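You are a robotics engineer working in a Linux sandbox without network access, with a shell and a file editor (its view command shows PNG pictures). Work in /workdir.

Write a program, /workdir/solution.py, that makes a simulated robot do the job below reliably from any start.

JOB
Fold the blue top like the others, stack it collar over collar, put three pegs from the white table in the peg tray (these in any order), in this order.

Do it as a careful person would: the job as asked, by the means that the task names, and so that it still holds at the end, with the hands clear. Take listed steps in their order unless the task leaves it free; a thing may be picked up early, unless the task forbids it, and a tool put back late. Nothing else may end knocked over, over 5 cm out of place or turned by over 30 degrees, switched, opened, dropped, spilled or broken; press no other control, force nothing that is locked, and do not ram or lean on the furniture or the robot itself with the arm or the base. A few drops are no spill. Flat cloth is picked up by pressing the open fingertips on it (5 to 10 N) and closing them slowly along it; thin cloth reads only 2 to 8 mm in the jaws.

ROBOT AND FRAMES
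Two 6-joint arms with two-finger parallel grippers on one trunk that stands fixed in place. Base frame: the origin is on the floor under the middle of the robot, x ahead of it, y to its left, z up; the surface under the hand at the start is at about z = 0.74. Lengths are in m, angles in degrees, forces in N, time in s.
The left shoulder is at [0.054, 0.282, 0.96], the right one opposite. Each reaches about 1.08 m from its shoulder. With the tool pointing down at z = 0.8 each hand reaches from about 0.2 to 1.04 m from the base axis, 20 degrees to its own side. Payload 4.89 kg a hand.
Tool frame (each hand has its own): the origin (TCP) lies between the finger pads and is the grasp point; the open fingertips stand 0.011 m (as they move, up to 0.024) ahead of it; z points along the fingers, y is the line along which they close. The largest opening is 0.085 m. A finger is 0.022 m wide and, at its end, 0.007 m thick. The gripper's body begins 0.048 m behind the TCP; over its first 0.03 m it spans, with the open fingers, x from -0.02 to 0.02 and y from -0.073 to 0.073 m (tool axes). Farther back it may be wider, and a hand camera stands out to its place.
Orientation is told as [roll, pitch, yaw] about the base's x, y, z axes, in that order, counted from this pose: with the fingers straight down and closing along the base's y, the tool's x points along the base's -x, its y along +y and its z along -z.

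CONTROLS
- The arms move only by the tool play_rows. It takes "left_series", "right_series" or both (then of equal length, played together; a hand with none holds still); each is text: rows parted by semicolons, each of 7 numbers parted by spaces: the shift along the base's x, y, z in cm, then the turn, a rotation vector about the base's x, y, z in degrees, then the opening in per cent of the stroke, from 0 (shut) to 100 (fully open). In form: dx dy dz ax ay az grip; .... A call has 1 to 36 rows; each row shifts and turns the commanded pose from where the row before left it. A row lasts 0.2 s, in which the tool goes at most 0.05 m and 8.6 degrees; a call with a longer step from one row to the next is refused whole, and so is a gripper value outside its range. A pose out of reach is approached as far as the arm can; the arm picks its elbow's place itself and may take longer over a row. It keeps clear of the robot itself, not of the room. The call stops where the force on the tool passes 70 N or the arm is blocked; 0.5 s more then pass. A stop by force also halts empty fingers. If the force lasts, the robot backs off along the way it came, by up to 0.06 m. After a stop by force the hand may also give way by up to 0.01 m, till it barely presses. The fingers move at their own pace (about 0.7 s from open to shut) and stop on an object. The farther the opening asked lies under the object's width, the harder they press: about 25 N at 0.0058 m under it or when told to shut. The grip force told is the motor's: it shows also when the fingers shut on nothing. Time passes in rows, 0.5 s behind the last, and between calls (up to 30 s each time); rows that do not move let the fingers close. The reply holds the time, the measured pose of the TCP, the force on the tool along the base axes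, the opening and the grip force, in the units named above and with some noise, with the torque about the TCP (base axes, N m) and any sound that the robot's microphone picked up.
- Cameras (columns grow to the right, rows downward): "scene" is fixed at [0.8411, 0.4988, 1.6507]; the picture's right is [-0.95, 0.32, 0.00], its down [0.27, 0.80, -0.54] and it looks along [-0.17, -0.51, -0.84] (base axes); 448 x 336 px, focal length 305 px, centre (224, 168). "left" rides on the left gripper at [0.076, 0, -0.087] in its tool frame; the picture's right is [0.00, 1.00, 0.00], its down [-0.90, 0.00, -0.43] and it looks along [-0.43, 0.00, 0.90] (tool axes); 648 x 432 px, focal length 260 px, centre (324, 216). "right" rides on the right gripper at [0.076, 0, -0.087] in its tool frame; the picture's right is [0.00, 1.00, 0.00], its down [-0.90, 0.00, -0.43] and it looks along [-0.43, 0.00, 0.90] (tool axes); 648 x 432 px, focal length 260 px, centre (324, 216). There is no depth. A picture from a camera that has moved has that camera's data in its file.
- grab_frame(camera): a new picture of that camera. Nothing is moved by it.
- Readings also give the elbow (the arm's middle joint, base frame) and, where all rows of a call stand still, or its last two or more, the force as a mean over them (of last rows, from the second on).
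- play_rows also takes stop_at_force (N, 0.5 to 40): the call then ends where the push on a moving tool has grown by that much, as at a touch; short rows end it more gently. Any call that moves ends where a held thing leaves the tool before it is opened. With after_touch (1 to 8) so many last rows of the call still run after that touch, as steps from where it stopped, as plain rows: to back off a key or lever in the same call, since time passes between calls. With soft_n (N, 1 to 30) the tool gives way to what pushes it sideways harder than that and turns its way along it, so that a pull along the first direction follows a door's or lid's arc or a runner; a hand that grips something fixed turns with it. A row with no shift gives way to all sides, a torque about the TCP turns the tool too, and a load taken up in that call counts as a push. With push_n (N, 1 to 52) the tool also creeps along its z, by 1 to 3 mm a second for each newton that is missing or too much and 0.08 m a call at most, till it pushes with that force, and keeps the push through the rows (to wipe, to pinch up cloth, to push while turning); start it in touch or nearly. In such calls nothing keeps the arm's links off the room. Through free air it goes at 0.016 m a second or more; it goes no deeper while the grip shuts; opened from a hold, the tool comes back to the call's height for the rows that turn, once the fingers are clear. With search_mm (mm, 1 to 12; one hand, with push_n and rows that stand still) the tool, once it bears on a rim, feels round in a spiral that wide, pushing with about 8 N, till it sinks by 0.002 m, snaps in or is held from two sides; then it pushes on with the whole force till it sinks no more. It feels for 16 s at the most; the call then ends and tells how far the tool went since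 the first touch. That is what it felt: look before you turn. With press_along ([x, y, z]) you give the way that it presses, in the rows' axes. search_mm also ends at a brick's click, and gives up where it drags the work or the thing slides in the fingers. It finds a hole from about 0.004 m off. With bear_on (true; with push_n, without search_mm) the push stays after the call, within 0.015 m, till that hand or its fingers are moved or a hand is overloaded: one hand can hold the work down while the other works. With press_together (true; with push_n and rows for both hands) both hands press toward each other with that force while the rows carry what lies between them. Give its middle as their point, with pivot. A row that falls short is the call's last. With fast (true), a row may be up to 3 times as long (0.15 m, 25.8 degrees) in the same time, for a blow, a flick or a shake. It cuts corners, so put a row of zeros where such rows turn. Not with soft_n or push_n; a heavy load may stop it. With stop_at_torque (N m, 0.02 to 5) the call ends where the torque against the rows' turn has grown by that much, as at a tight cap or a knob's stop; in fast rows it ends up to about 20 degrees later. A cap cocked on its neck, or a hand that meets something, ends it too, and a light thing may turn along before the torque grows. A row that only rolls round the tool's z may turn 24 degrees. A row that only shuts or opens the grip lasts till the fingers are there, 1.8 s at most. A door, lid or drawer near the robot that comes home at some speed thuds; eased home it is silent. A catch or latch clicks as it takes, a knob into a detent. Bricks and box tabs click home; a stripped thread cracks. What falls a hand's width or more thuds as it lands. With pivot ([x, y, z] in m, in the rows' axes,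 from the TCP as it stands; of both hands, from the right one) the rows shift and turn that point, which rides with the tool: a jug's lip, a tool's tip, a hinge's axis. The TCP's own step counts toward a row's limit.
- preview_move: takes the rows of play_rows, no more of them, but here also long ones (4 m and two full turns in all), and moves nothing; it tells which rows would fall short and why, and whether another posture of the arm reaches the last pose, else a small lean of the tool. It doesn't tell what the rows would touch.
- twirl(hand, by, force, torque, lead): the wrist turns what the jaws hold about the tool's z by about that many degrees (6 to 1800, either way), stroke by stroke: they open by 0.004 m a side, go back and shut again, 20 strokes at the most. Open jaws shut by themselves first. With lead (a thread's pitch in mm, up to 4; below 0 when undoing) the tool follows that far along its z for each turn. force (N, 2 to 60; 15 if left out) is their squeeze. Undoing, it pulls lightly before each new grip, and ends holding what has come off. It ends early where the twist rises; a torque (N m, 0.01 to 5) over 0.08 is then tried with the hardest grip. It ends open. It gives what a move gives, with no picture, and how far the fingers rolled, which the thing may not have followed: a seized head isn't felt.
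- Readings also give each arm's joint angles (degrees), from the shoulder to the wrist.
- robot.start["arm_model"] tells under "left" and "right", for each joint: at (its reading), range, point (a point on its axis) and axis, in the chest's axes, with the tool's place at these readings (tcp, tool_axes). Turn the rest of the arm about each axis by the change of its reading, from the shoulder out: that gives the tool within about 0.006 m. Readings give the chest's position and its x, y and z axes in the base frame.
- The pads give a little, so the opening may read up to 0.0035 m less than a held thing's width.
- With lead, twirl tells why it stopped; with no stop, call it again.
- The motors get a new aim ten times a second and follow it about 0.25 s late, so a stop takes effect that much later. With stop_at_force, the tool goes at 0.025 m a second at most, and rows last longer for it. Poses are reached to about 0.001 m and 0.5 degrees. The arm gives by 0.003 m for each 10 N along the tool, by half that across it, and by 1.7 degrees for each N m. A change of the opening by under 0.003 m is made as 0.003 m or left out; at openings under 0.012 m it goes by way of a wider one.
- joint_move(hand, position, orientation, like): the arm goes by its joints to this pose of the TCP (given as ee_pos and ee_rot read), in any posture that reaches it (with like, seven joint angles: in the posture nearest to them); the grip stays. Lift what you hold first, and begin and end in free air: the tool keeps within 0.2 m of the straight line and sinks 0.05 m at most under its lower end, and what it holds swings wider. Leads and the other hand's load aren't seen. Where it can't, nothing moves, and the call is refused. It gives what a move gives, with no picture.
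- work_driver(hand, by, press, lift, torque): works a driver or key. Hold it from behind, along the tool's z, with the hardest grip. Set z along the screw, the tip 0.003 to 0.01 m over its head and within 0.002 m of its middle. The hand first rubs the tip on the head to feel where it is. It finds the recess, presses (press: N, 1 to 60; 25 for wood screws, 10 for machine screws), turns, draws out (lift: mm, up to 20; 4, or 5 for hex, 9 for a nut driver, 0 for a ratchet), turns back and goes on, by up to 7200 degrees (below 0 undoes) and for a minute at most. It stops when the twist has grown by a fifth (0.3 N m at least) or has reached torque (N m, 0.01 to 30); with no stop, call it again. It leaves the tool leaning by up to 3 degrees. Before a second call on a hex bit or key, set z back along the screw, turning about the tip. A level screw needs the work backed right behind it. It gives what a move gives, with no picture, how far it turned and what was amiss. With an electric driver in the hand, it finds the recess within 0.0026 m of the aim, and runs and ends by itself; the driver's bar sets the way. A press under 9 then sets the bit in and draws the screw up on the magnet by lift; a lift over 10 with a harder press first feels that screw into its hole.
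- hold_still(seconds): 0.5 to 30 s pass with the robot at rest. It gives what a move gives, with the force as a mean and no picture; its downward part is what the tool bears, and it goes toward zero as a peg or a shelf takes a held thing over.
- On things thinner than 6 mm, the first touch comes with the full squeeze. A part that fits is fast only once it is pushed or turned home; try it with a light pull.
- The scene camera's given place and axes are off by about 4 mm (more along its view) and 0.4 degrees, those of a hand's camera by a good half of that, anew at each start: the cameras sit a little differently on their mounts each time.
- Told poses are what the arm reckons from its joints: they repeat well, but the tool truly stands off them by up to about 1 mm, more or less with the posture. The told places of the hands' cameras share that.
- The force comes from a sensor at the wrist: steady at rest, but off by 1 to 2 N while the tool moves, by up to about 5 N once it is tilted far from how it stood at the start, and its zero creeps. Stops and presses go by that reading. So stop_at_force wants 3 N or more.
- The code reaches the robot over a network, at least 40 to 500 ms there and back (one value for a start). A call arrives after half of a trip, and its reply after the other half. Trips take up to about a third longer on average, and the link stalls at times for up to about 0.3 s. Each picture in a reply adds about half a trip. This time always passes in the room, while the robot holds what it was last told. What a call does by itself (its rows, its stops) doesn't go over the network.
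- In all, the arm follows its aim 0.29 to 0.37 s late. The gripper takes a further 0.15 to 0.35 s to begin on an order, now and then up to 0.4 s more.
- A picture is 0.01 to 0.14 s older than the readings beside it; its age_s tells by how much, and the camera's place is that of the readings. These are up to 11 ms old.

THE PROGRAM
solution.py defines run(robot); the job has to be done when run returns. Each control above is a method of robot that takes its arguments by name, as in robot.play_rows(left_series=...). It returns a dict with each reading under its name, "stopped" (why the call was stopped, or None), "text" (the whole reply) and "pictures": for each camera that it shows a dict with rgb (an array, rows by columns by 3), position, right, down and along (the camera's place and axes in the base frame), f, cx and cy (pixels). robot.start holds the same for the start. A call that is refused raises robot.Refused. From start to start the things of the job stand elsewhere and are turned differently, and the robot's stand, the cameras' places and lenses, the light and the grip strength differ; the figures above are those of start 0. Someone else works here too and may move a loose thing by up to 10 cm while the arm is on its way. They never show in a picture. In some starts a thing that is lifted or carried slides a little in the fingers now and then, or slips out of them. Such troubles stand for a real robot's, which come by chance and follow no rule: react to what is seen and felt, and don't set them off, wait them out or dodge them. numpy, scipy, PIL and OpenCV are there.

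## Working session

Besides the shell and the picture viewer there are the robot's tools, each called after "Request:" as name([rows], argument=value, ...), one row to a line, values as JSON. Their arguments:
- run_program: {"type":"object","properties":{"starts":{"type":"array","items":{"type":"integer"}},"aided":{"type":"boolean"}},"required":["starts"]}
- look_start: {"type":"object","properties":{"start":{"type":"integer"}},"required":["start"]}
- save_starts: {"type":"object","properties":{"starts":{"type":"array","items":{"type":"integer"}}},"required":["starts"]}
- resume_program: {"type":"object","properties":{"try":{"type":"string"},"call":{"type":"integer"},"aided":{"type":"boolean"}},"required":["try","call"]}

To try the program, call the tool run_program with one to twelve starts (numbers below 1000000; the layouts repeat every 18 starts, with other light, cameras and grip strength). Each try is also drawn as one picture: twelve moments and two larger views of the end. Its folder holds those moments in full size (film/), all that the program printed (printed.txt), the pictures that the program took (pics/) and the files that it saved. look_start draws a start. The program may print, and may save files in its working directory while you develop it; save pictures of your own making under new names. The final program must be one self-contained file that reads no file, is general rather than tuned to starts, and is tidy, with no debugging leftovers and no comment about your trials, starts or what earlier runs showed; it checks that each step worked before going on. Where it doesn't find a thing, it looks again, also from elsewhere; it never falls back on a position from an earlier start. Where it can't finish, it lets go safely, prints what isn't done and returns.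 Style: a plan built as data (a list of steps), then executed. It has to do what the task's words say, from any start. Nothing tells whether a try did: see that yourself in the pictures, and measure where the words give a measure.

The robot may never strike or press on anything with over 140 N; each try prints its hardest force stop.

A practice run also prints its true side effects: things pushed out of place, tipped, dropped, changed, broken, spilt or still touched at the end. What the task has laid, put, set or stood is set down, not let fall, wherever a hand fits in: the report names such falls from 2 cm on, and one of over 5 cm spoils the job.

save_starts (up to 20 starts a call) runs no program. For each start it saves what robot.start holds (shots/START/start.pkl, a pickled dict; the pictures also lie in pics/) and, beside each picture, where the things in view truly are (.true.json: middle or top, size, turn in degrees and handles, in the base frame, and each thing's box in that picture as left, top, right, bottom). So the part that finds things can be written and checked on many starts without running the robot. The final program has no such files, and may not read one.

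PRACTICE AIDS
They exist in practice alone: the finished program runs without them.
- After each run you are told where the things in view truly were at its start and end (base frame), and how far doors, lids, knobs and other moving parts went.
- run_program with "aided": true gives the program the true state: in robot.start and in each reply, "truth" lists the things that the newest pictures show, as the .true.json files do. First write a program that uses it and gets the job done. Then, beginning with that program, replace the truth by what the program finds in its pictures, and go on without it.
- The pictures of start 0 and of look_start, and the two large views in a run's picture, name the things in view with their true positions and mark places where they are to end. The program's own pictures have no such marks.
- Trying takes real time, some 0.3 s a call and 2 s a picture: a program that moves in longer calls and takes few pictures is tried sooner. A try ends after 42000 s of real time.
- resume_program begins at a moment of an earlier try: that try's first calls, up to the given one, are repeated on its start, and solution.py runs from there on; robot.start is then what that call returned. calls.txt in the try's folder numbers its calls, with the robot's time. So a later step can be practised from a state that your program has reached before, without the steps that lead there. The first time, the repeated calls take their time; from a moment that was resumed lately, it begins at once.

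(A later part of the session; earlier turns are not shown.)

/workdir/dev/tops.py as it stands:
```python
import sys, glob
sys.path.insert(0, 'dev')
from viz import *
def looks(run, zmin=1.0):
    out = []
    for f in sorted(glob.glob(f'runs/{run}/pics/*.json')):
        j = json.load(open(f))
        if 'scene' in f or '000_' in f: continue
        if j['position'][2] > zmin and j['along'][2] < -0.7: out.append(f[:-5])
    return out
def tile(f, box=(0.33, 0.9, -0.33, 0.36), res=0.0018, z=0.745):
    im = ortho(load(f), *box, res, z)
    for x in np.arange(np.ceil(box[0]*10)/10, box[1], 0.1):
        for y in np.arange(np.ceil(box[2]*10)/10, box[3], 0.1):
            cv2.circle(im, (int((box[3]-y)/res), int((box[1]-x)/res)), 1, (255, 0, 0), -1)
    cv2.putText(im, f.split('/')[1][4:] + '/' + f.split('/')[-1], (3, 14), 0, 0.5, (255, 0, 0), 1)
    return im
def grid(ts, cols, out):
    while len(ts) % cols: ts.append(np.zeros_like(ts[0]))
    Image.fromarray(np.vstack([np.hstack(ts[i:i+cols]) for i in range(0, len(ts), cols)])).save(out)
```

Request:
run_program(starts=[235,59,47,53,60,64,48,52,54,68,43,51], aided=true)

```text
start 235: the program ran to its end; ended at 294 s after 100 calls; force stops 0; side effects: none; picture: runs/017_start235/film.png
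truly, at the start (base frame, m): blue pyjama top middle [0.548, 0.42, 0.771], its own corners (two of the hem, then the upper outer ends) [[0.503, 0.312, 0.746], [0.591, 0.413, 0.746], [0.559, 0.414, 0.75], [0.461, 0.372, 0.745]], the middle of its top edge [0.557, 0.488, 0.748], 21% lying open; peg middle [0.732, -0.132, 0.748], turned 78.0 degrees; pot top [0.45, -0.461, 0.744], turned 56.0 degrees; peg middle [0.518, -0.043, 0.748], turned -86.0 degrees; peg middle [0.459, -0.184, 0.748], turned -156.0 degrees; folded pyjama top middle [0.72, -0.38, 0.771], turned -111.0 degrees; folded pyjama top middle [0.715, -0.385, 0.75], turned -113.0 degrees; wash basket middle [0.548, 0.42, 0.767], turned 4.0 degrees
truly, at the end (base frame, m): blue pyjama top middle [0.702, -0.381, 0.794], its own corners (two of the hem, then the upper outer ends) [[0.815, -0.403, 0.794], [0.787, -0.463, 0.8], [0.686, -0.365, 0.793], [0.691, -0.38, 0.786]], the middle of its top edge [0.806, -0.431, 0.793], 28% lying open; peg middle [0.56, -0.526, 0.748], turned -157.0 degrees; pot top [0.45, -0.461, 0.744], turned 56.0 degrees; peg middle [0.4, -0.592, 0.748], turned -88.0 degrees; peg middle [0.657, -0.565, 0.748], turned 78.0 degrees; folded pyjama top middle [0.72, -0.38, 0.771], turned -111.0 degrees; folded pyjama top middle [0.715, -0.385, 0.75], turned -113.0 degrees; wash basket middle [0.548, 0.42, 0.767], turned 4.0 degrees; peg tray middle [0.45, -0.461, 0.76], turned 56.0 degrees

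start 59: the program ran to its end; ended at 263 s after 91 calls; force stops 0; side effects: none; picture: runs/017_start59/film.png
truly, at the start (base frame, m): blue pyjama top middle [0.743, 0.411, 0.771], its own corners (two of the hem, then the upper outer ends) [[0.686, 0.309, 0.746], [0.785, 0.398, 0.746], [0.753, 0.403, 0.75], [0.651, 0.374, 0.745]], the middle of its top edge [0.76, 0.477, 0.748], 22% lying open; peg middle [0.617, -0.015, 0.748], turned -107.0 degrees; pot top [0.752, -0.551, 0.744], turned -118.0 degrees; peg middle [0.607, -0.279, 0.748], turned -89.0 degrees; peg middle [0.721, -0.06, 0.748], turned -121.0 degrees
truly, at the end (base frame, m): blue pyjama top middle [0.921, -0.218, 0.794], its own corners (two of the hem, then the upper outer ends) [[1.033, -0.165, 0.796], [1.022, -0.245, 0.79], [0.889, -0.217, 0.787], [0.901, -0.174, 0.791]], the middle of its top edge [1.027, -0.258, 0.797], 30% lying open; peg middle [0.721, -0.274, 0.748], turned -106.0 degrees; pot top [0.752, -0.551, 0.744], turned -118.0 degrees; peg middle [0.725, -0.367, 0.748], turned -120.0 degrees; peg middle [0.607, -0.279, 0.748], turned -89.0 degrees; folded pyjama top middle [0.948, -0.204, 0.771], turned -88.0 degrees; folded pyjama top middle [0.946, -0.212, 0.75], turned -91.0 degrees; wash basket middle [0.744, 0.539, 0.767], turned 0.0 degrees

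start 47: the program ran to its end; ended at 283 s after 99 calls; force stops 0; side effects: none; picture: runs/017_start47/film.png
truly, at the start (base frame, m): blue pyjama top middle [0.814, 0.394, 0.771], its own corners (two of the hem, then the upper outer ends) [[0.741, 0.303, 0.746], [0.853, 0.376, 0.746], [0.823, 0.385, 0.75], [0.718, 0.372, 0.745]], the middle of its top edge [0.841, 0.457, 0.748], 21% lying open; peg middle [0.908, -0.103, 0.748], turned 92.0 degrees; pot top [0.74, -0.529, 0.744], turned -50.0 degrees; peg middle [0.703, -0.193, 0.748], turned -171.0 degrees; peg middle [0.765, -0.001, 0.748], turned -163.0 degrees; folded pyjama top middle [0.887, -0.299, 0.771], turned -89.0 degrees
truly, at the end (base frame, m): blue pyjama top middle [0.86, -0.285, 0.799], its own corners (two of the hem, then the upper outer ends) [[0.967, -0.295, 0.803], [0.972, -0.334, 0.802], [0.839, -0.288, 0.806], [0.813, -0.256, 0.802]], the middle of its top edge [0.969, -0.242, 0.807], 26% lying open; peg middle [0.678, -0.367, 0.748], turned -170.0 degrees; pot top [0.74, -0.529, 0.744], turned -50.0 degrees; peg middle [0.871, -0.488, 0.748], turned -165.0 degrees; peg middle [0.866, -0.605, 0.748], turned 93.0 degrees; folded pyjama top middle [0.888, -0.299, 0.771], turned -89.0 degrees; folded pyjama top middle [0.885, -0.307, 0.75], turned -91.0 degrees; wash basket middle [0.812, 0.517, 0.767], turned 0.0 degrees; peg tray middle [0.74, -0.529, 0.76], turned -50.0 degrees

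start 53: the program ran to its end; ended at 255 s after 91 calls; force stops 0; side effects: none; picture: runs/017_start53/film.png
truly, at the start (base frame, m): blue pyjama top middle [0.833, 0.54, 0.771], its own corners (two of the hem, then the upper outer ends) [[0.794, 0.43, 0.746], [0.876, 0.535, 0.746], [0.844, 0.535, 0.75], [0.749, 0.487, 0.745]], the middle of its top edge [0.838, 0.608, 0.748], 21% lying open; peg middle [0.728, 0.061, 0.748], turned -14.0 degrees; pot top [0.74, -0.513, 0.744], turned -165.0 degrees; peg middle [0.652, -0.237, 0.748], turned 137.0 degrees; peg middle [0.732, -0.098, 0.748], turned 104.0 degrees; wash basket middle [0.833, 0.54, 0.767], turned 7.0 degrees
truly, at the end (base frame, m): blue pyjama top middle [0.928, -0.2, 0.796], its own corners (two of the hem, then the upper outer ends) [[1.046, -0.191, 0.796], [1.024, -0.234, 0.8], [0.929, -0.196, 0.807], [0.917, -0.195, 0.786]], the middle of its top edge [1.033, -0.2, 0.804], 26% lying open; peg middle [0.729, -0.304, 0.748], turned 104.0 degrees; pot top [0.74, -0.513, 0.744], turned -165.0 degrees; peg middle [0.807, -0.367, 0.748], turned -15.0 degrees; peg middle [0.652, -0.237, 0.748], turned 137.0 degrees; folded pyjama top middle [0.95, -0.195, 0.771], turned -100.0 degrees; folded pyjama top middle [0.946, -0.209, 0.75], turned -103.0 degrees

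start 60: the program ran to its end; ended at 167 s after 60 calls; force stops 1, the hardest at 95 N; side effects: none; picture: runs/017_start60/film.png
truly, at the start (base frame, m): blue pyjama top middle [0.552, 0.636, 0.771], its own corners (two of the hem, then the upper outer ends) [[0.5, 0.531, 0.746], [0.594, 0.626, 0.746], [0.562, 0.629, 0.75], [0.462, 0.593, 0.745]], the middle of its top edge [0.565, 0.703, 0.748], 21% lying open; peg middle [0.449, 0.308, 0.748], turned 75.0 degrees; pot top [0.37, -0.282, 0.744], turned 114.0 degrees; peg middle [0.303, 0.14, 0.748], turned 165.0 degrees; peg middle [0.32, 0.259, 0.748], turned 38.0 degrees; folded pyjama top middle [0.495, 0.033, 0.771], turned -86.0 degrees; folded pyjama top middle [0.495, 0.027, 0.75], turned -89.0 degrees; wash basket middle [0.552, 0.635, 0.767], turned 1.0 degrees
truly, at the end (base frame, m): blue pyjama top middle [0.592, 0.395, 0.745], its own corners (two of the hem, then the upper outer ends) [[0.883, 0.464, 0.744], [0.769, 0.148, 0.748], [0.449, 0.266, 0.741], [0.568, 0.59, 0.741]], the middle of its top edge [0.388, 0.474, 0.742], 93% lying open; peg middle [0.459, -0.164, 0.748], turned 38.0 degrees; pot top [0.37, -0.282, 0.744], turned 114.0 degrees; peg middle [0.561, -0.159, 0.748], turned 74.0 degrees; peg middle [0.303, 0.14, 0.748], turned 165.0 degrees; folded pyjama top middle [0.495, 0.033, 0.771], turned -86.0 degrees; folded pyjama top middle [0.495, 0.027, 0.75], turned -89.0 degrees

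start 64: the program ran to its end; ended at 162 s after 56 calls; force stops 0; side effects: none; picture: runs/017_start64/film.png
truly, at the start (base frame, m): blue pyjama top middle [0.546, 0.681, 0.771], its own corners (two of the hem, then the upper outer ends) [[0.54, 0.564, 0.746], [0.588, 0.688, 0.746], [0.558, 0.678, 0.75], [0.481, 0.606, 0.745]], the middle of its top edge [0.531, 0.747, 0.748], 21% lying open; peg middle [0.464, -0.298, 0.748], turned -100.0 degrees; pot top [0.333, -0.183, 0.744], turned -94.0 degrees; peg middle [0.302, 0.211, 0.748], turned 176.0 degrees; peg middle [0.339, 0.018, 0.748], turned -69.0 degrees; folded pyjama top middle [0.588, 0.047, 0.771], turned -107.0 degrees; folded pyjama top middle [0.584, 0.039, 0.75], turned -110.0 degrees; wash basket middle [0.546, 0.68, 0.767], turned 24.0 degrees; peg tray middle [0.333, -0.183, 0.76], turned -94.0 degrees
truly, at the end (base frame, m): blue pyjama top middle [0.502, 0.471, 0.751], its own corners (two of the hem, then the upper outer ends) [[0.68, 0.541, 0.751], [0.58, 0.307, 0.744], [0.371, 0.314, 0.741], [0.51, 0.648, 0.741]], the middle of its top edge [0.368, 0.534, 0.742], 53% lying open; peg middle [0.462, -0.114, 0.748], turned 176.0 degrees; peg middle [0.339, 0.018, 0.748], turned -69.0 degrees; peg middle [0.464, -0.298, 0.748], turned -100.0 degrees; folded pyjama top middle [0.588, 0.047, 0.771], turned -107.0 degrees; folded pyjama top middle [0.584, 0.039, 0.75], turned -110.0 degrees; wash basket middle [0.545, 0.863, 0.767], turned 1.0 degrees

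start 48: the program ran to its end; ended at 265 s after 94 calls; force stops 0; side effects: none; picture: runs/017_start48/film.png
truly, at the start (base frame, m): blue pyjama top middle [0.615, 0.742, 0.771], its own corners (two of the hem, then the upper outer ends) [[0.529, 0.663, 0.746], [0.651, 0.717, 0.746], [0.622, 0.731, 0.75], [0.516, 0.735, 0.745]], the middle of its top edge [0.652, 0.799, 0.748], 22% lying open; peg middle [0.502, 0.231, 0.748], turned 109.0 degrees; pot top [0.454, -0.046, 0.744], turned -122.0 degrees; peg middle [0.489, -0.172, 0.748], turned 99.0 degrees; peg middle [0.47, 0.118, 0.748], turned 168.0 degrees; peg tray middle [0.454, -0.046, 0.76], turned -122.0 degrees; folded pyjama top middle [0.718, -0.057, 0.771], turned -103.0 degrees; folded pyjama top middle [0.714, -0.069, 0.75], turned -105.0 degrees; wash basket middle [0.615, 0.741, 0.767], turned -21.0 degrees
truly, at the end (base frame, m): blue pyjama top middle [0.7, -0.06, 0.795], its own corners (two of the hem, then the upper outer ends) [[0.83, -0.066, 0.792], [0.81, -0.111, 0.795], [0.669, -0.07, 0.786], [0.656, -0.021, 0.795]], the middle of its top edge [0.801, -0.04, 0.797], 31% lying open; peg middle [0.589, -0.221, 0.748], turned 168.0 degrees; pot top [0.454, -0.046, 0.744], turned -122.0 degrees; peg middle [0.408, -0.251, 0.748], turned 109.0 degrees; peg middle [0.489, -0.172, 0.748], turned 99.0 degrees; folded pyjama top middle [0.718, -0.057, 0.771], turned -103.0 degrees; folded pyjama top middle [0.714, -0.069, 0.75], turned -105.0 degrees; peg tray middle [0.454, -0.046, 0.76], turned -122.0 degrees

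start 52: the program ran to its end; ended at 275 s after 91 calls; force stops 0; side effects: none; picture: runs/017_start52/film.png
truly, at the start (base frame, m): blue pyjama top middle [0.612, 0.435, 0.771], its own corners (two of the hem, then the upper outer ends) [[0.577, 0.324, 0.746], [0.655, 0.432, 0.746], [0.623, 0.43, 0.75], [0.53, 0.379, 0.745]], the middle of its top edge [0.615, 0.503, 0.748], 21% lying open; peg middle [0.618, -0.074, 0.748], turned -71.0 degrees; pot top [0.782, -0.466, 0.744], turned 14.0 degrees; peg middle [0.482, -0.07, 0.748], turned -141.0 degrees; peg middle [0.501, -0.29, 0.748], turned -12.0 degrees; wash basket middle [0.612, 0.435, 0.767], turned 9.0 degrees; folded pyjama top middle [0.744, -0.254, 0.771], turned -83.0 degrees; folded pyjama top middle [0.747, -0.258, 0.75], turned -85.0 degrees; peg tray middle [0.782, -0.466, 0.76], turned 14.0 degrees
truly, at the end (base frame, m): blue pyjama top middle [0.698, -0.236, 0.802], its own corners (two of the hem, then the upper outer ends) [[0.814, -0.23, 0.809], [0.823, -0.291, 0.799], [0.612, -0.243, 0.838], [0.671, -0.183, 0.794]], the middle of its top edge [0.744, -0.157, 0.818], 25% lying open; peg middle [0.551, -0.385, 0.748], turned -143.0 degrees; pot top [0.782, -0.466, 0.744], turned 14.0 degrees; peg middle [0.637, -0.463, 0.748], turned -71.0 degrees; peg middle [0.501, -0.29, 0.748], turned -12.0 degrees; folded pyjama top middle [0.744, -0.254, 0.771], turned -83.0 degrees; folded pyjama top middle [0.747, -0.258, 0.75], turned -85.0 degrees; peg tray middle [0.782, -0.466, 0.76], turned 14.0 degrees; wash basket middle [0.612, 0.53, 0.767], turned 0.0 degrees

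start 54: the program ran to its end; ended at 306 s after 103 calls; force stops 0; side effects: none; picture: runs/017_start54/film.png
truly, at the start (base frame, m): blue pyjama top middle [0.898, 0.334, 0.771], its own corners (two of the hem, then the upper outer ends) [[0.822, 0.246, 0.746], [0.936, 0.314, 0.746], [0.906, 0.325, 0.75], [0.801, 0.316, 0.745]], the middle of its top edge [0.928, 0.396, 0.748], 22% lying open; peg middle [0.658, -0.399, 0.748], turned -128.0 degrees; pot top [0.789, -0.216, 0.744], turned 38.0 degrees; peg middle [0.926, -0.133, 0.748], turned -178.0 degrees; peg middle [0.768, -0.041, 0.748], turned -19.0 degrees; wash basket middle [0.898, 0.334, 0.767], turned -14.0 degrees
truly, at the end (base frame, m): blue pyjama top middle [0.866, -0.5, 0.794], its own corners (two of the hem, then the upper outer ends) [[0.973, -0.468, 0.791], [0.954, -0.528, 0.8], [0.856, -0.521, 0.788], [0.869, -0.451, 0.786]], the middle of its top edge [0.971, -0.522, 0.801], 29% lying open; peg middle [0.667, -0.506, 0.748], turned -128.0 degrees; pot top [0.673, -0.345, 0.744], turned 38.0 degrees; peg middle [0.662, -0.607, 0.748], turned -19.0 degrees; peg middle [0.815, -0.685, 0.748], turned -177.0 degrees; folded pyjama top middle [0.879, -0.497, 0.771], turned -92.0 degrees; folded pyjama top middle [0.877, -0.507, 0.75], turned -94.0 degrees; wash basket middle [0.898, 0.429, 0.767], turned 0.0 degrees; peg tray middle [0.673, -0.345, 0.76], turned 38.0 degrees

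start 68: the program ran to its end; ended at 268 s after 95 calls; force stops 0; side effects: none; picture: runs/017_start68/film.png
truly, at the start (base frame, m): blue pyjama top middle [0.98, 0.384, 0.771], its own corners (two of the hem, then the upper outer ends) [[0.901, 0.298, 0.746], [1.017, 0.363, 0.746], [0.988, 0.375, 0.75], [0.882, 0.368, 0.745]], the middle of its top edge [1.011, 0.445, 0.748], 21% lying open; peg middle [0.713, -0.041, 0.748], turned 119.0 degrees; pot top [0.739, -0.497, 0.744], turned -74.0 degrees; peg middle [0.872, -0.043, 0.748], turned -69.0 degrees; peg middle [0.717, -0.367, 0.748], turned 134.0 degrees
truly, at the end (base frame, m): blue pyjama top middle [0.976, -0.22, 0.793], its own corners (two of the hem, then the upper outer ends) [[1.053, -0.185, 0.79], [1.043, -0.281, 0.801], [0.991, -0.194, 0.791], [1.023, -0.249, 0.789]], the middle of its top edge [1.098, -0.226, 0.78], 28% lying open; peg middle [0.756, -0.262, 0.748], turned 118.0 degrees; pot top [0.739, -0.497, 0.744], turned -74.0 degrees; peg middle [0.854, -0.461, 0.748], turned -69.0 degrees; peg middle [0.717, -0.367, 0.748], turned 134.0 degrees; folded pyjama top middle [0.977, -0.234, 0.771], turned -82.0 degrees; folded pyjama top middle [0.98, -0.221, 0.75], turned -83.0 degrees

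start 43: the program ran to its end; ended at 193 s after 66 calls; force stops 1, the hardest at 93 N; side effects: none; picture: runs/017_start43/film.png
truly, at the start (base frame, m): blue pyjama top middle [0.502, 0.694, 0.771], its own corners (two of the hem, then the upper outer ends) [[0.426, 0.605, 0.746], [0.541, 0.673, 0.746], [0.511, 0.684, 0.75], [0.405, 0.674, 0.745]], the middle of its top edge [0.531, 0.755, 0.748], 21% lying open; peg middle [0.527, 0.183, 0.748], turned 17.0 degrees; pot top [0.35, -0.341, 0.744], turned -165.0 degrees; peg middle [0.272, 0.159, 0.748], turned 85.0 degrees; peg middle [0.394, 0.252, 0.748], turned -29.0 degrees; folded pyjama top middle [0.516, -0.089, 0.771], turned -98.0 degrees; folded pyjama top middle [0.513, -0.104, 0.75], turned -101.0 degrees; wash basket middle [0.502, 0.693, 0.767], turned -14.0 degrees
truly, at the end (base frame, m): blue pyjama top middle [0.593, 0.299, 0.744], its own corners (two of the hem, then the upper outer ends) [[0.884, 0.368, 0.748], [0.766, 0.063, 0.752], [0.432, 0.169, 0.741], [0.558, 0.51, 0.744]], the middle of its top edge [0.386, 0.377, 0.742], 94% lying open; peg middle [0.478, -0.28, 0.748], turned 85.0 degrees; pot top [0.35, -0.341, 0.744], turned -165.0 degrees; peg middle [0.593, -0.299, 0.748], turned -29.0 degrees; peg middle [0.705, -0.208, 0.748], turned 17.0 degrees; folded pyjama top middle [0.516, -0.089, 0.771], turned -98.0 degrees; folded pyjama top middle [0.513, -0.104, 0.75], turned -101.0 degrees

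start 51: the program ran to its end; ended at 252 s after 83 calls; force stops 0; side effects: none; picture: runs/017_start51/film.png
truly, at the start (base frame, m): blue pyjama top middle [0.522, 0.878, 0.771], its own corners (two of the hem, then the upper outer ends) [[0.485, 0.767, 0.746], [0.565, 0.874, 0.746], [0.533, 0.873, 0.75], [0.439, 0.824, 0.745]], the middle of its top edge [0.526, 0.947, 0.748], 21% lying open; peg middle [0.405, 0.022, 0.748], turned 1.0 degrees; pot top [0.446, -0.194, 0.744], turned -43.0 degrees; peg middle [0.361, 0.331, 0.748], turned -151.0 degrees; peg middle [0.452, 0.214, 0.748], turned -159.0 degrees; folded pyjama top middle [0.626, 0.034, 0.771], turned -91.0 degrees; folded pyjama top middle [0.623, 0.024, 0.75], turned -93.0 degrees; wash basket middle [0.522, 0.878, 0.767], turned 8.0 degrees; peg tray middle [0.446, -0.194, 0.76], turned -43.0 degrees
truly, at the end (base frame, m): blue pyjama top middle [0.609, 0.025, 0.794], its own corners (two of the hem, then the upper outer ends) [[0.711, 0.055, 0.796], [0.694, 0.01, 0.799], [0.62, 0.026, 0.786], [0.601, 0.073, 0.786]], the middle of its top edge [0.723, 0.024, 0.795], 28% lying open; peg middle [0.359, -0.072, 0.748], turned -152.0 degrees; pot top [0.446, -0.194, 0.744], turned -43.0 degrees; peg middle [0.595, -0.159, 0.748], turned -159.0 degrees; peg middle [0.405, 0.022, 0.748], turned 1.0 degrees; folded pyjama top middle [0.626, 0.034, 0.771], turned -91.0 degrees; folded pyjama top middle [0.623, 0.024, 0.75], turned -93.0 degrees
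```

```bash
cd /workdir; cat dev/sumlog.sh dev/tr.py dev/st.py; sh dev/sumlog.sh 017 240 90 | cut -c1-330
```

```text
for d in $(ls -d runs/$1_start* | sort -V); do echo "== $d $(grep -o 'wall=[0-9]*' $d/log.txt | tail -1) $(grep LAYOUT $d/log.txt | cut -c1-${3:-170})"; awk '/^STEP/{s=$2} /STOP/{print "  ",s,$0} /^FAILED/{print} /Trace/{print}' $d/log.txt | sed 's/F\[[^]]*\]//g; s/wall=[0-9]*//; s/\.0,/,/g; s/  */ /g' | grep -v '^FAILED.*\(Stopped\|stopped\|row\)' | cut -c1-${2:-330}; done
"""true corners (hem L, hem R, cuff R, cuff L, neck) per stage, in mm, in the frame fitted after lay_by_hem"""
import sys,re,ast,glob,numpy as np
sys.path.insert(0,'/workdir')
def loc(p,o,t):
    c,s=np.cos(np.radians(t)),np.sin(np.radians(t)); d=np.array(p[:2])-o; return '(%4d %4d %2d)'%(1000*(d[0]*c+d[1]*s),1000*(-d[0]*s+d[1]*c),1000*(p[2]-0.74))
steps=sys.argv[2].split(',')
for d in sorted(glob.glob(f'runs/{sys.argv[1]}_start*'),key=lambda d:int(d.split('start')[1])%18):
    txt=open(d+'/log.txt').read(); m=re.findall(r'DONE lay_by_hem.*\(\[([-0-9.]+), ([-0-9.]+)\], ([-0-9.]+)\)',txt)
    if not m: continue
    o,t=np.array(m[-1][:2],float),float(m[-1][2]); P=re.search(r'pile \(\[([-0-9.]+), ([-0-9.]+)\], ([-0-9.]+)\)',txt).groups()
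    print('==',d[5:],re.search(r'LAYOUT (\d+ \S.*?\]|\d+)',txt).group(1)[:110])
    for l in txt.splitlines():
        if l.startswith('   see ') and l.split()[1] in steps and '{' in l:
            T=ast.literal_eval(l[l.index('{'):l.index('}')+1]); st=l.split()[1]
            f=(np.array(P[:2],float),float(P[2])) if st in('pull_onto_pile','tug','square_up') else (o,t)
            print('  %-13s'%st[:13],l.split()[7],*[loc(p,*f) for p in T['own_corners']+[T['neck']]],'top %d'%(1000*(T['top_z']-.74)))
"""st.py run starts steps cols res [size] [n]: top views of what the program saw -> /tmp/a.png"""
import sys,re,pickle,glob; sys.path.insert(0,'/workdir/dev'); sys.path.insert(0,'/workdir')
from tops import *
import solution as S
def mypics(run):
    out=[]
    with open(f'runs/{run}/mypics.pkl','rb') as f:
        while True:
            try: out.append(pickle.load(f))
            except EOFError: return out
def full(p): return dict(p,rgb=cv2.imdecode(np.frombuffer(p['jpg'],'u1'),1))
def sees(run):
    """[(step, z, [pictures], line)]"""
    P=mypics(run); out=[]; n=0
    for l in open(f'runs/{run}/log.txt'):
        if l.startswith('   pic '): n+=1
        if l.startswith('   see '):
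            w=l.split(); k=int(w[3]); out.append((w[1],float(w[5]),P[n-k:n],l.strip()))
    return out
def view(Ps,z,size=(0.62,0.66),res=0.0024,tag='',centre=None,marks=()):
    Ps=[full(p) for p in Ps]
    if centre is None:
        s=S.Shape(Ps,S.blue,z); centre=(s.points.min(0)+s.points.max(0))/2 if s.area else np.array([.6,0])
    box=(centre[0]-size[0]/2,centre[0]-size[0]/2+size[0]-1e-6,centre[1]-size[1]/2,centre[1]-size[1]/2+size[1]-1e-6)
    T=[ortho(p,*box,res,z).astype('f4') for p in Ps]
    T=[t*200/np.percentile(p['rgb'].reshape(-1,3),75,axis=0) for t,p in zip(T,Ps)]
    if len(T)==2: w=T[0].shape[1]//2; im=np.hstack([T[0][:,:w],T[1][:,w:]])
    else: im=T[0]
    im=np.ascontiguousarray(np.clip(im,0,255).astype('u1'))
    px=lambda x,y:(int((box[3]-y)/res), int((box[1]-x)/res))
    for x in np.arange(np.ceil(box[0]*10)/10, box[1], 0.1):
        for y in np.arange(np.ceil(box[2]*10)/10, box[3], 0.1):
            cv2.circle(im, px(x,y), 1, (255, 0, 0), -1)
    for i,m in enumerate(marks): cv2.circle(im, px(*m[:2]), 3, [(255,255,0),(255,255,0),(255,0,255),(255,0,255),(0,255,0)][i], 1)
    cv2.putText(im,tag,(3,12),0,0.42,(255,0,0),1); return im
def truth_marks(l):
    import ast
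    if '{' not in l: return ()
    T=ast.literal_eval(l[l.index('{'):l.index('}')+1]); return T['own_corners']+[T['neck']]
if __name__=='__main__':
    run,starts,steps,cols,res=sys.argv[1],sys.argv[2].split(','),sys.argv[3].split(','),int(sys.argv[4]),float(sys.argv[5]); size=tuple(map(float,sys.argv[6].split(','))) if len(sys.argv)>6 else (0.62,0.66); ts=[]
    if starts==['all']: starts=sorted((d.split('start')[1] for d in glob.glob(f'runs/{run}_start*')),key=lambda s:int(s)%18)
    for s in starts:
        L=[x for x in sees(f'{run}_start{s}') if any(x[0].startswith(t) for t in steps) and not (x[0]=='take_corner' and x[1]>0.77)]
        n=int(sys.argv[7]) if len(sys.argv)>7 else 99; L=L[:n] if n>0 else L[n:]
        row=[view(p,z,size,res,f'{s}/L{int(s)%18} {t}',marks=truth_marks(l)) for t,z,p,l in L]
        if len(steps)>1 and row:
            while len(row)%cols: row.append(np.zeros_like(row[0]))
        ts+=row
    h,w=ts[0].shape[:2]; grid([cv2.resize(t,(w,h)) for t in ts],cols,'/tmp/a.png')
== runs/017_start43 wall=4835 LAYOUT 7 [0.096, 0.07, 0.048, 0, 0, 0, 0.82, 0.86, 0] edge [0.202, 1.092] pile ([0.513, -0
 lay_by_hem mv t=189.0 | l [0.883, 0.366, 0.755, -66, 3, 2.0] w0.0180 | r [0.784, 0.051, 0.764, 25, 0, 0.0] w0.0176 STOP stopped in row 9 (left hand): the force on the tool passed its limit at 93 N (the readings are from after the stop); th
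 lay_by_hem mv t=192.7 | l [0.87, 0.367, 0.935, -63, -2, -2.0] w0.0770 | r [0.784, 0.051, 0.95, 25, 0, 0.0] w0.0853 STOP the left hand fell short
== runs/017_start47 wall=7717 LAYOUT 11 [0.096, 0.07, 0.048, 0.07, 0.0, 1.3, 0, 0, 1] edge [0.596, 0.788] pile ([0.882, 
 park_pegs mv t=55.8 | r [0.871, -0.489, 0.748, 106, -0, 0.0] w0.0189 STOP stopped in row 1 (right hand): the force on the tool changed by as much as was asked; the commanded pose now lies on the row's line, as far along as the tool got
== runs/017_start48 wall=7565 LAYOUT 12 [0.096, 0.07, 0.055, 0.075, 0.02, 1.5, 0, 0, 1] edge [0.352, 1.042] pile ([0.711
== runs/017_start51 wall=7568 LAYOUT 15 [0.096, 0.07, 0.048, 0, 0, 0, 0.86, 0.92, 0] edge [0.296, 1.18] pile ([0.623, 0.
== runs/017_start52 wall=7732 LAYOUT 16 [0.096, 0.07, 0.045, 0.06, 0.01, 1.5, 0, 0, 1] edge [0.404, 0.886] pile ([0.744,
== runs/017_start53 wall=7571 LAYOUT 17 [0.096, 0.07, 0.045, 0.065, 0.02, 1.5, 0, 0, 1] edge [0.552, 0.842] pile ([0.942
== runs/017_start54 wall=7546 LAYOUT 0 [0.096, 0.07, 0.045, 0, 0, 0, 0.85, 0.9, 0] edge [0.6, 0.69] pile ([0.874, -0.499
== runs/017_start59 wall=7676 LAYOUT 5 [0.096, 0.07, 0.04, 0.06, 0.01, 1.3, 0, 0, 1] edge [0.548, 0.838] pile ([0.942, -
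== runs/017_start60 wall=4215 LAYOUT 6 [0.096, 0.07, 0.048, 0.065, 0.01, 1.3, 0, 0, 1] edge [0.2, 1.09] pile ([0.491, 0.
 lay_by_hem mv t=164.5 | l [0.883, 0.466, 0.753, -65, 4, 1.0] w0.0179 | r [0.786, 0.151, 0.757, 25, 3, 2.0] w0.0177 STOP stopped in row 9 (left hand): the force on the tool passed its limit at 95 N (the readings are from after the stop); th
 lay_by_hem mv t=166.9 | l [0.869, 0.467, 0.933, -63, -3, -2.0] w0.0789 | r [0.786, 0.151, 0.95, 25, 10, 5.0] w0.0851 STOP the left hand fell short
== runs/017_start64 wall=5313 LAYOUT 10 [0.096, 0.07, 0.04, 0.055, 0.0, 1.15, 0, 0, 1] edge [0.248, 1.086] pile ([0.586,
 lay_by_hem mv t=151.7 | l [0.441, 0.633, 1.247, -65, 0, -0.0] w0.0035 | r [0.342, 0.356, 1.244, 25, 10, 19.0] w0.0032 STOP the left hand fell short
FAILED lay_by_hem the left hand fell short
== runs/017_start68 wall=7749 LAYOUT 14 [0.096, 0.07, 0.045, 0, 0, 0, 0.83, 0.88, 0] edge [0.652, 0.836] pile ([0.971, -
== runs/017_start235 wall=7783 LAYOUT 1 [0.096, 0.07, 0.045, 0.065, 0.01, 1.3, 0, 0, 1] edge [0.348, 0.734] pile ([0.717,
FAILED take_corner the left hand lost its hold
FAILED take_corner the left hand lost its hold
```

```bash
cd /workdir; python3 dev/st.py 017 all fold_in_half,carry_onto,pull_onto,tug 4 0.0011 0.36,0.36; python3 -c "
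from PIL import Image; print(Image.open('/tmp/a.png').size)"; for s in 43 60 64; do echo == $s; grep LAYOUT runs/017_start$s/log.txt; grep -A14 'STEP lay_by_hem' runs/017_start$s/log.txt | cut -c1-420; done
```

```text
(1312, 2952)
== 43
LAYOUT 7 [0.096, 0.07, 0.048, 0, 0, 0, 0.82, 0.86, 0] edge [0.202, 1.092] pile ([0.513, -0.093], -9.5) tray ([0.352, -0.342], 14.5) place ([0.39, 0.377], -20.0) line ([0.35, 0.322], 0.0) spot None
STEP lay_by_hem
   mv t=177.3 wall=4090 | l [0.666, 0.452, 0.754, -47.0, 0.0, -0.0] F[0.2, -0.1, 0.0] w0.0022 | r [0.656, 0.162, 0.754, 48.0, 0.0, 0.0] F[-0.3, 0.6, -0.6] w0.0029 
   mv t=178.7 wall=4140 | l [0.626, 0.452, 0.86, -47.0, 0.0, -0.0] F[0.1, -0.5, -0.5] w0.0022 | r [0.616, 0.162, 0.86, 48.0, 0.0, 0.0] F[0.5, 0.9, -1.1] w0.0029 
   mv t=186.0 wall=4566 | l [0.871, 0.359, 0.757, -65.0, 0.0, 0.0] F[-0.6, -0.5, -0.1] w0.0022 | r [0.77, 0.081, 0.757, 25.0, 0.0, 0.0] F[0.0, 0.9, -0.1] w0.0029 
   mv t=189.0 wall=4754 | l [0.883, 0.366, 0.755, -66.0, 3.0, 2.0] F[-2.5, -0.5, 1.7] w0.0180 | r [0.784, 0.051, 0.764, 25.0, 0.0, 0.0] F[0.1, 0.7, 0.4] w0.0176 STOP stopped in row 9 (left hand): the force on the tool passed its limit at 93 N (the readings are from after the stop); the commanded pose is now the measured one
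FAILED lay_by_hem stopped in row 9 (left hand): the force on the tool passed its limit at 93 N (the readings are from after the stop); the commanded pose is now the measured one
   mv t=192.7 wall=4835 | l [0.87, 0.367, 0.935, -63.0, -2.0, -2.0] F[-40.1, 1.4, -22.5] w0.0770 | r [0.784, 0.051, 0.95, 25.0, 0.0, 0.0] F[-0.2, 0.3, 0.2] w0.0853 STOP the left hand fell short
== 60
LAYOUT 6 [0.096, 0.07, 0.048, 0.065, 0.01, 1.3, 0, 0, 1] edge [0.2, 1.09] pile ([0.491, 0.027], 3.0) tray ([0.368, -0.285], -66.1) place ([0.39, 0.477], -20.0) line ([0.35, 0.422], 0.0) spot None
STEP lay_by_hem
   mv t=151.8 wall=3669 | l [0.682, 0.566, 0.754, -48.0, 0.0, -0.0] F[0.0, -0.2, -0.2] w0.0021 | r [0.685, 0.286, 0.755, 53.0, 4.0, 6.0] F[0.3, -0.1, -0.3] w0.0023 
   mv t=154.0 wall=3750 | l [0.642, 0.566, 0.86, -48.0, 0.0, -0.0] F[0.3, 0.3, -0.8] w0.0021 | r [0.645, 0.286, 0.86, 53.0, 4.0, 6.0] F[0.1, 0.1, 0.1] w0.0023 
   mv t=155.0 wall=3787 | l [0.642, 0.574, 0.86, -48.0, 0.0, -0.0] F[0.7, -0.6, -0.2] w0.0021 | r [0.645, 0.278, 0.86, 53.0, 4.0, 6.0] F[0.3, 0.9, 0.2] w0.0023 
   mv t=161.5 wall=4106 | l [0.871, 0.46, 0.757, -65.0, 0.0, 0.0] F[0.2, -0.2, 0.4] w0.0021 | r [0.77, 0.182, 0.757, 25.0, 4.0, 3.0] F[0.0, -0.2, 0.0] w0.0023 
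   mv t=164.5 wall=4181 | l [0.883, 0.466, 0.753, -65.0, 4.0, 1.0] F[-1.5, 0.4, 1.3] w0.0179 | r [0.786, 0.151, 0.757, 25.0, 3.0, 2.0] F[0.5, -0.4, -0.5] w0.0177 STOP stopped in row 9 (left hand): the force on the tool passed its limit at 95 N (the readings are from after the stop); the commanded pose is now the measured one
FAILED lay_by_hem stopped in row 9 (left hand): the force on the tool passed its limit at 95 N (the readings are from after the stop); the commanded pose is now the measured one
   mv t=166.9 wall=4215 | l [0.869, 0.467, 0.933, -63.0, -3.0, -2.0] F[-44.1, 3.3, -24.8] w0.0789 | r [0.786, 0.151, 0.95, 25.0, 10.0, 5.0] F[0.7, -0.3, 0.1] w0.0851 STOP the left hand fell short
== 64
LAYOUT 10 [0.096, 0.07, 0.04, 0.055, 0.0, 1.15, 0, 0, 1] edge [0.248, 1.086] pile ([0.586, 0.048], -18.5) tray ([0.336, -0.182], -94.2) place ([0.38, 0.498], -20.0) line ([0.35, 0.408], 0.0) spot None
STEP lay_by_hem
   mv t=146.9 wall=4780 | l [0.681, 0.57, 0.754, -43.0, 0.0, -0.0] F[-0.2, -0.5, -0.3] w0.0040 | r [0.673, 0.278, 0.755, 49.0, 3.0, 4.0] F[-0.1, 0.4, -0.7] w0.0032 
   mv t=148.4 wall=4890 | l [0.641, 0.57, 0.86, -43.0, 0.0, -0.0] F[0.0, -0.3, -0.4] w0.0040 | r [0.633, 0.278, 0.86, 49.0, 3.0, 4.0] F[-0.1, 0.5, -0.9] w0.0032 
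   mv t=151.7 wall=4992 | l [0.441, 0.633, 1.247, -65.0, 0.0, -0.0] F[0.3, -0.2, -0.5] w0.0035 | r [0.342, 0.356, 1.244, 25.0, 10.0, 19.0] F[0.9, 0.5, -2.6] w0.0032 STOP the left hand fell short
FAILED lay_by_hem the left hand fell short
   mv t=154.7 wall=5085 | l [0.599, 0.547, 0.83, -65.0, 0.0, 0.0] F[-0.1, -0.1, 0.8] w0.0035 | r [0.501, 0.269, 0.83, 25.0, 0.0, 0.0] F[-0.8, 0.7, 0.2] w0.0032 
   mv t=159.0 wall=5222 | l [0.599, 0.547, 0.748, -65.0, 0.0, 0.0] F[-0.2, 0.1, 2.0] w0.0035 | r [0.501, 0.269, 0.748, 25.0, 0.0, 0.0] F[0.9, 0.5, 0.2] w0.0032 
   mv t=162.2 wall=5313 | l [0.599, 0.547, 0.95, -65.0, 0.0, 0.0] F[0.2, -0.1, -0.3] w0.0405 | r [0.501, 0.269, 0.95, 25.0, 0.0, 0.0] F[0.0, 0.7, -0.3] w0.0400 
```

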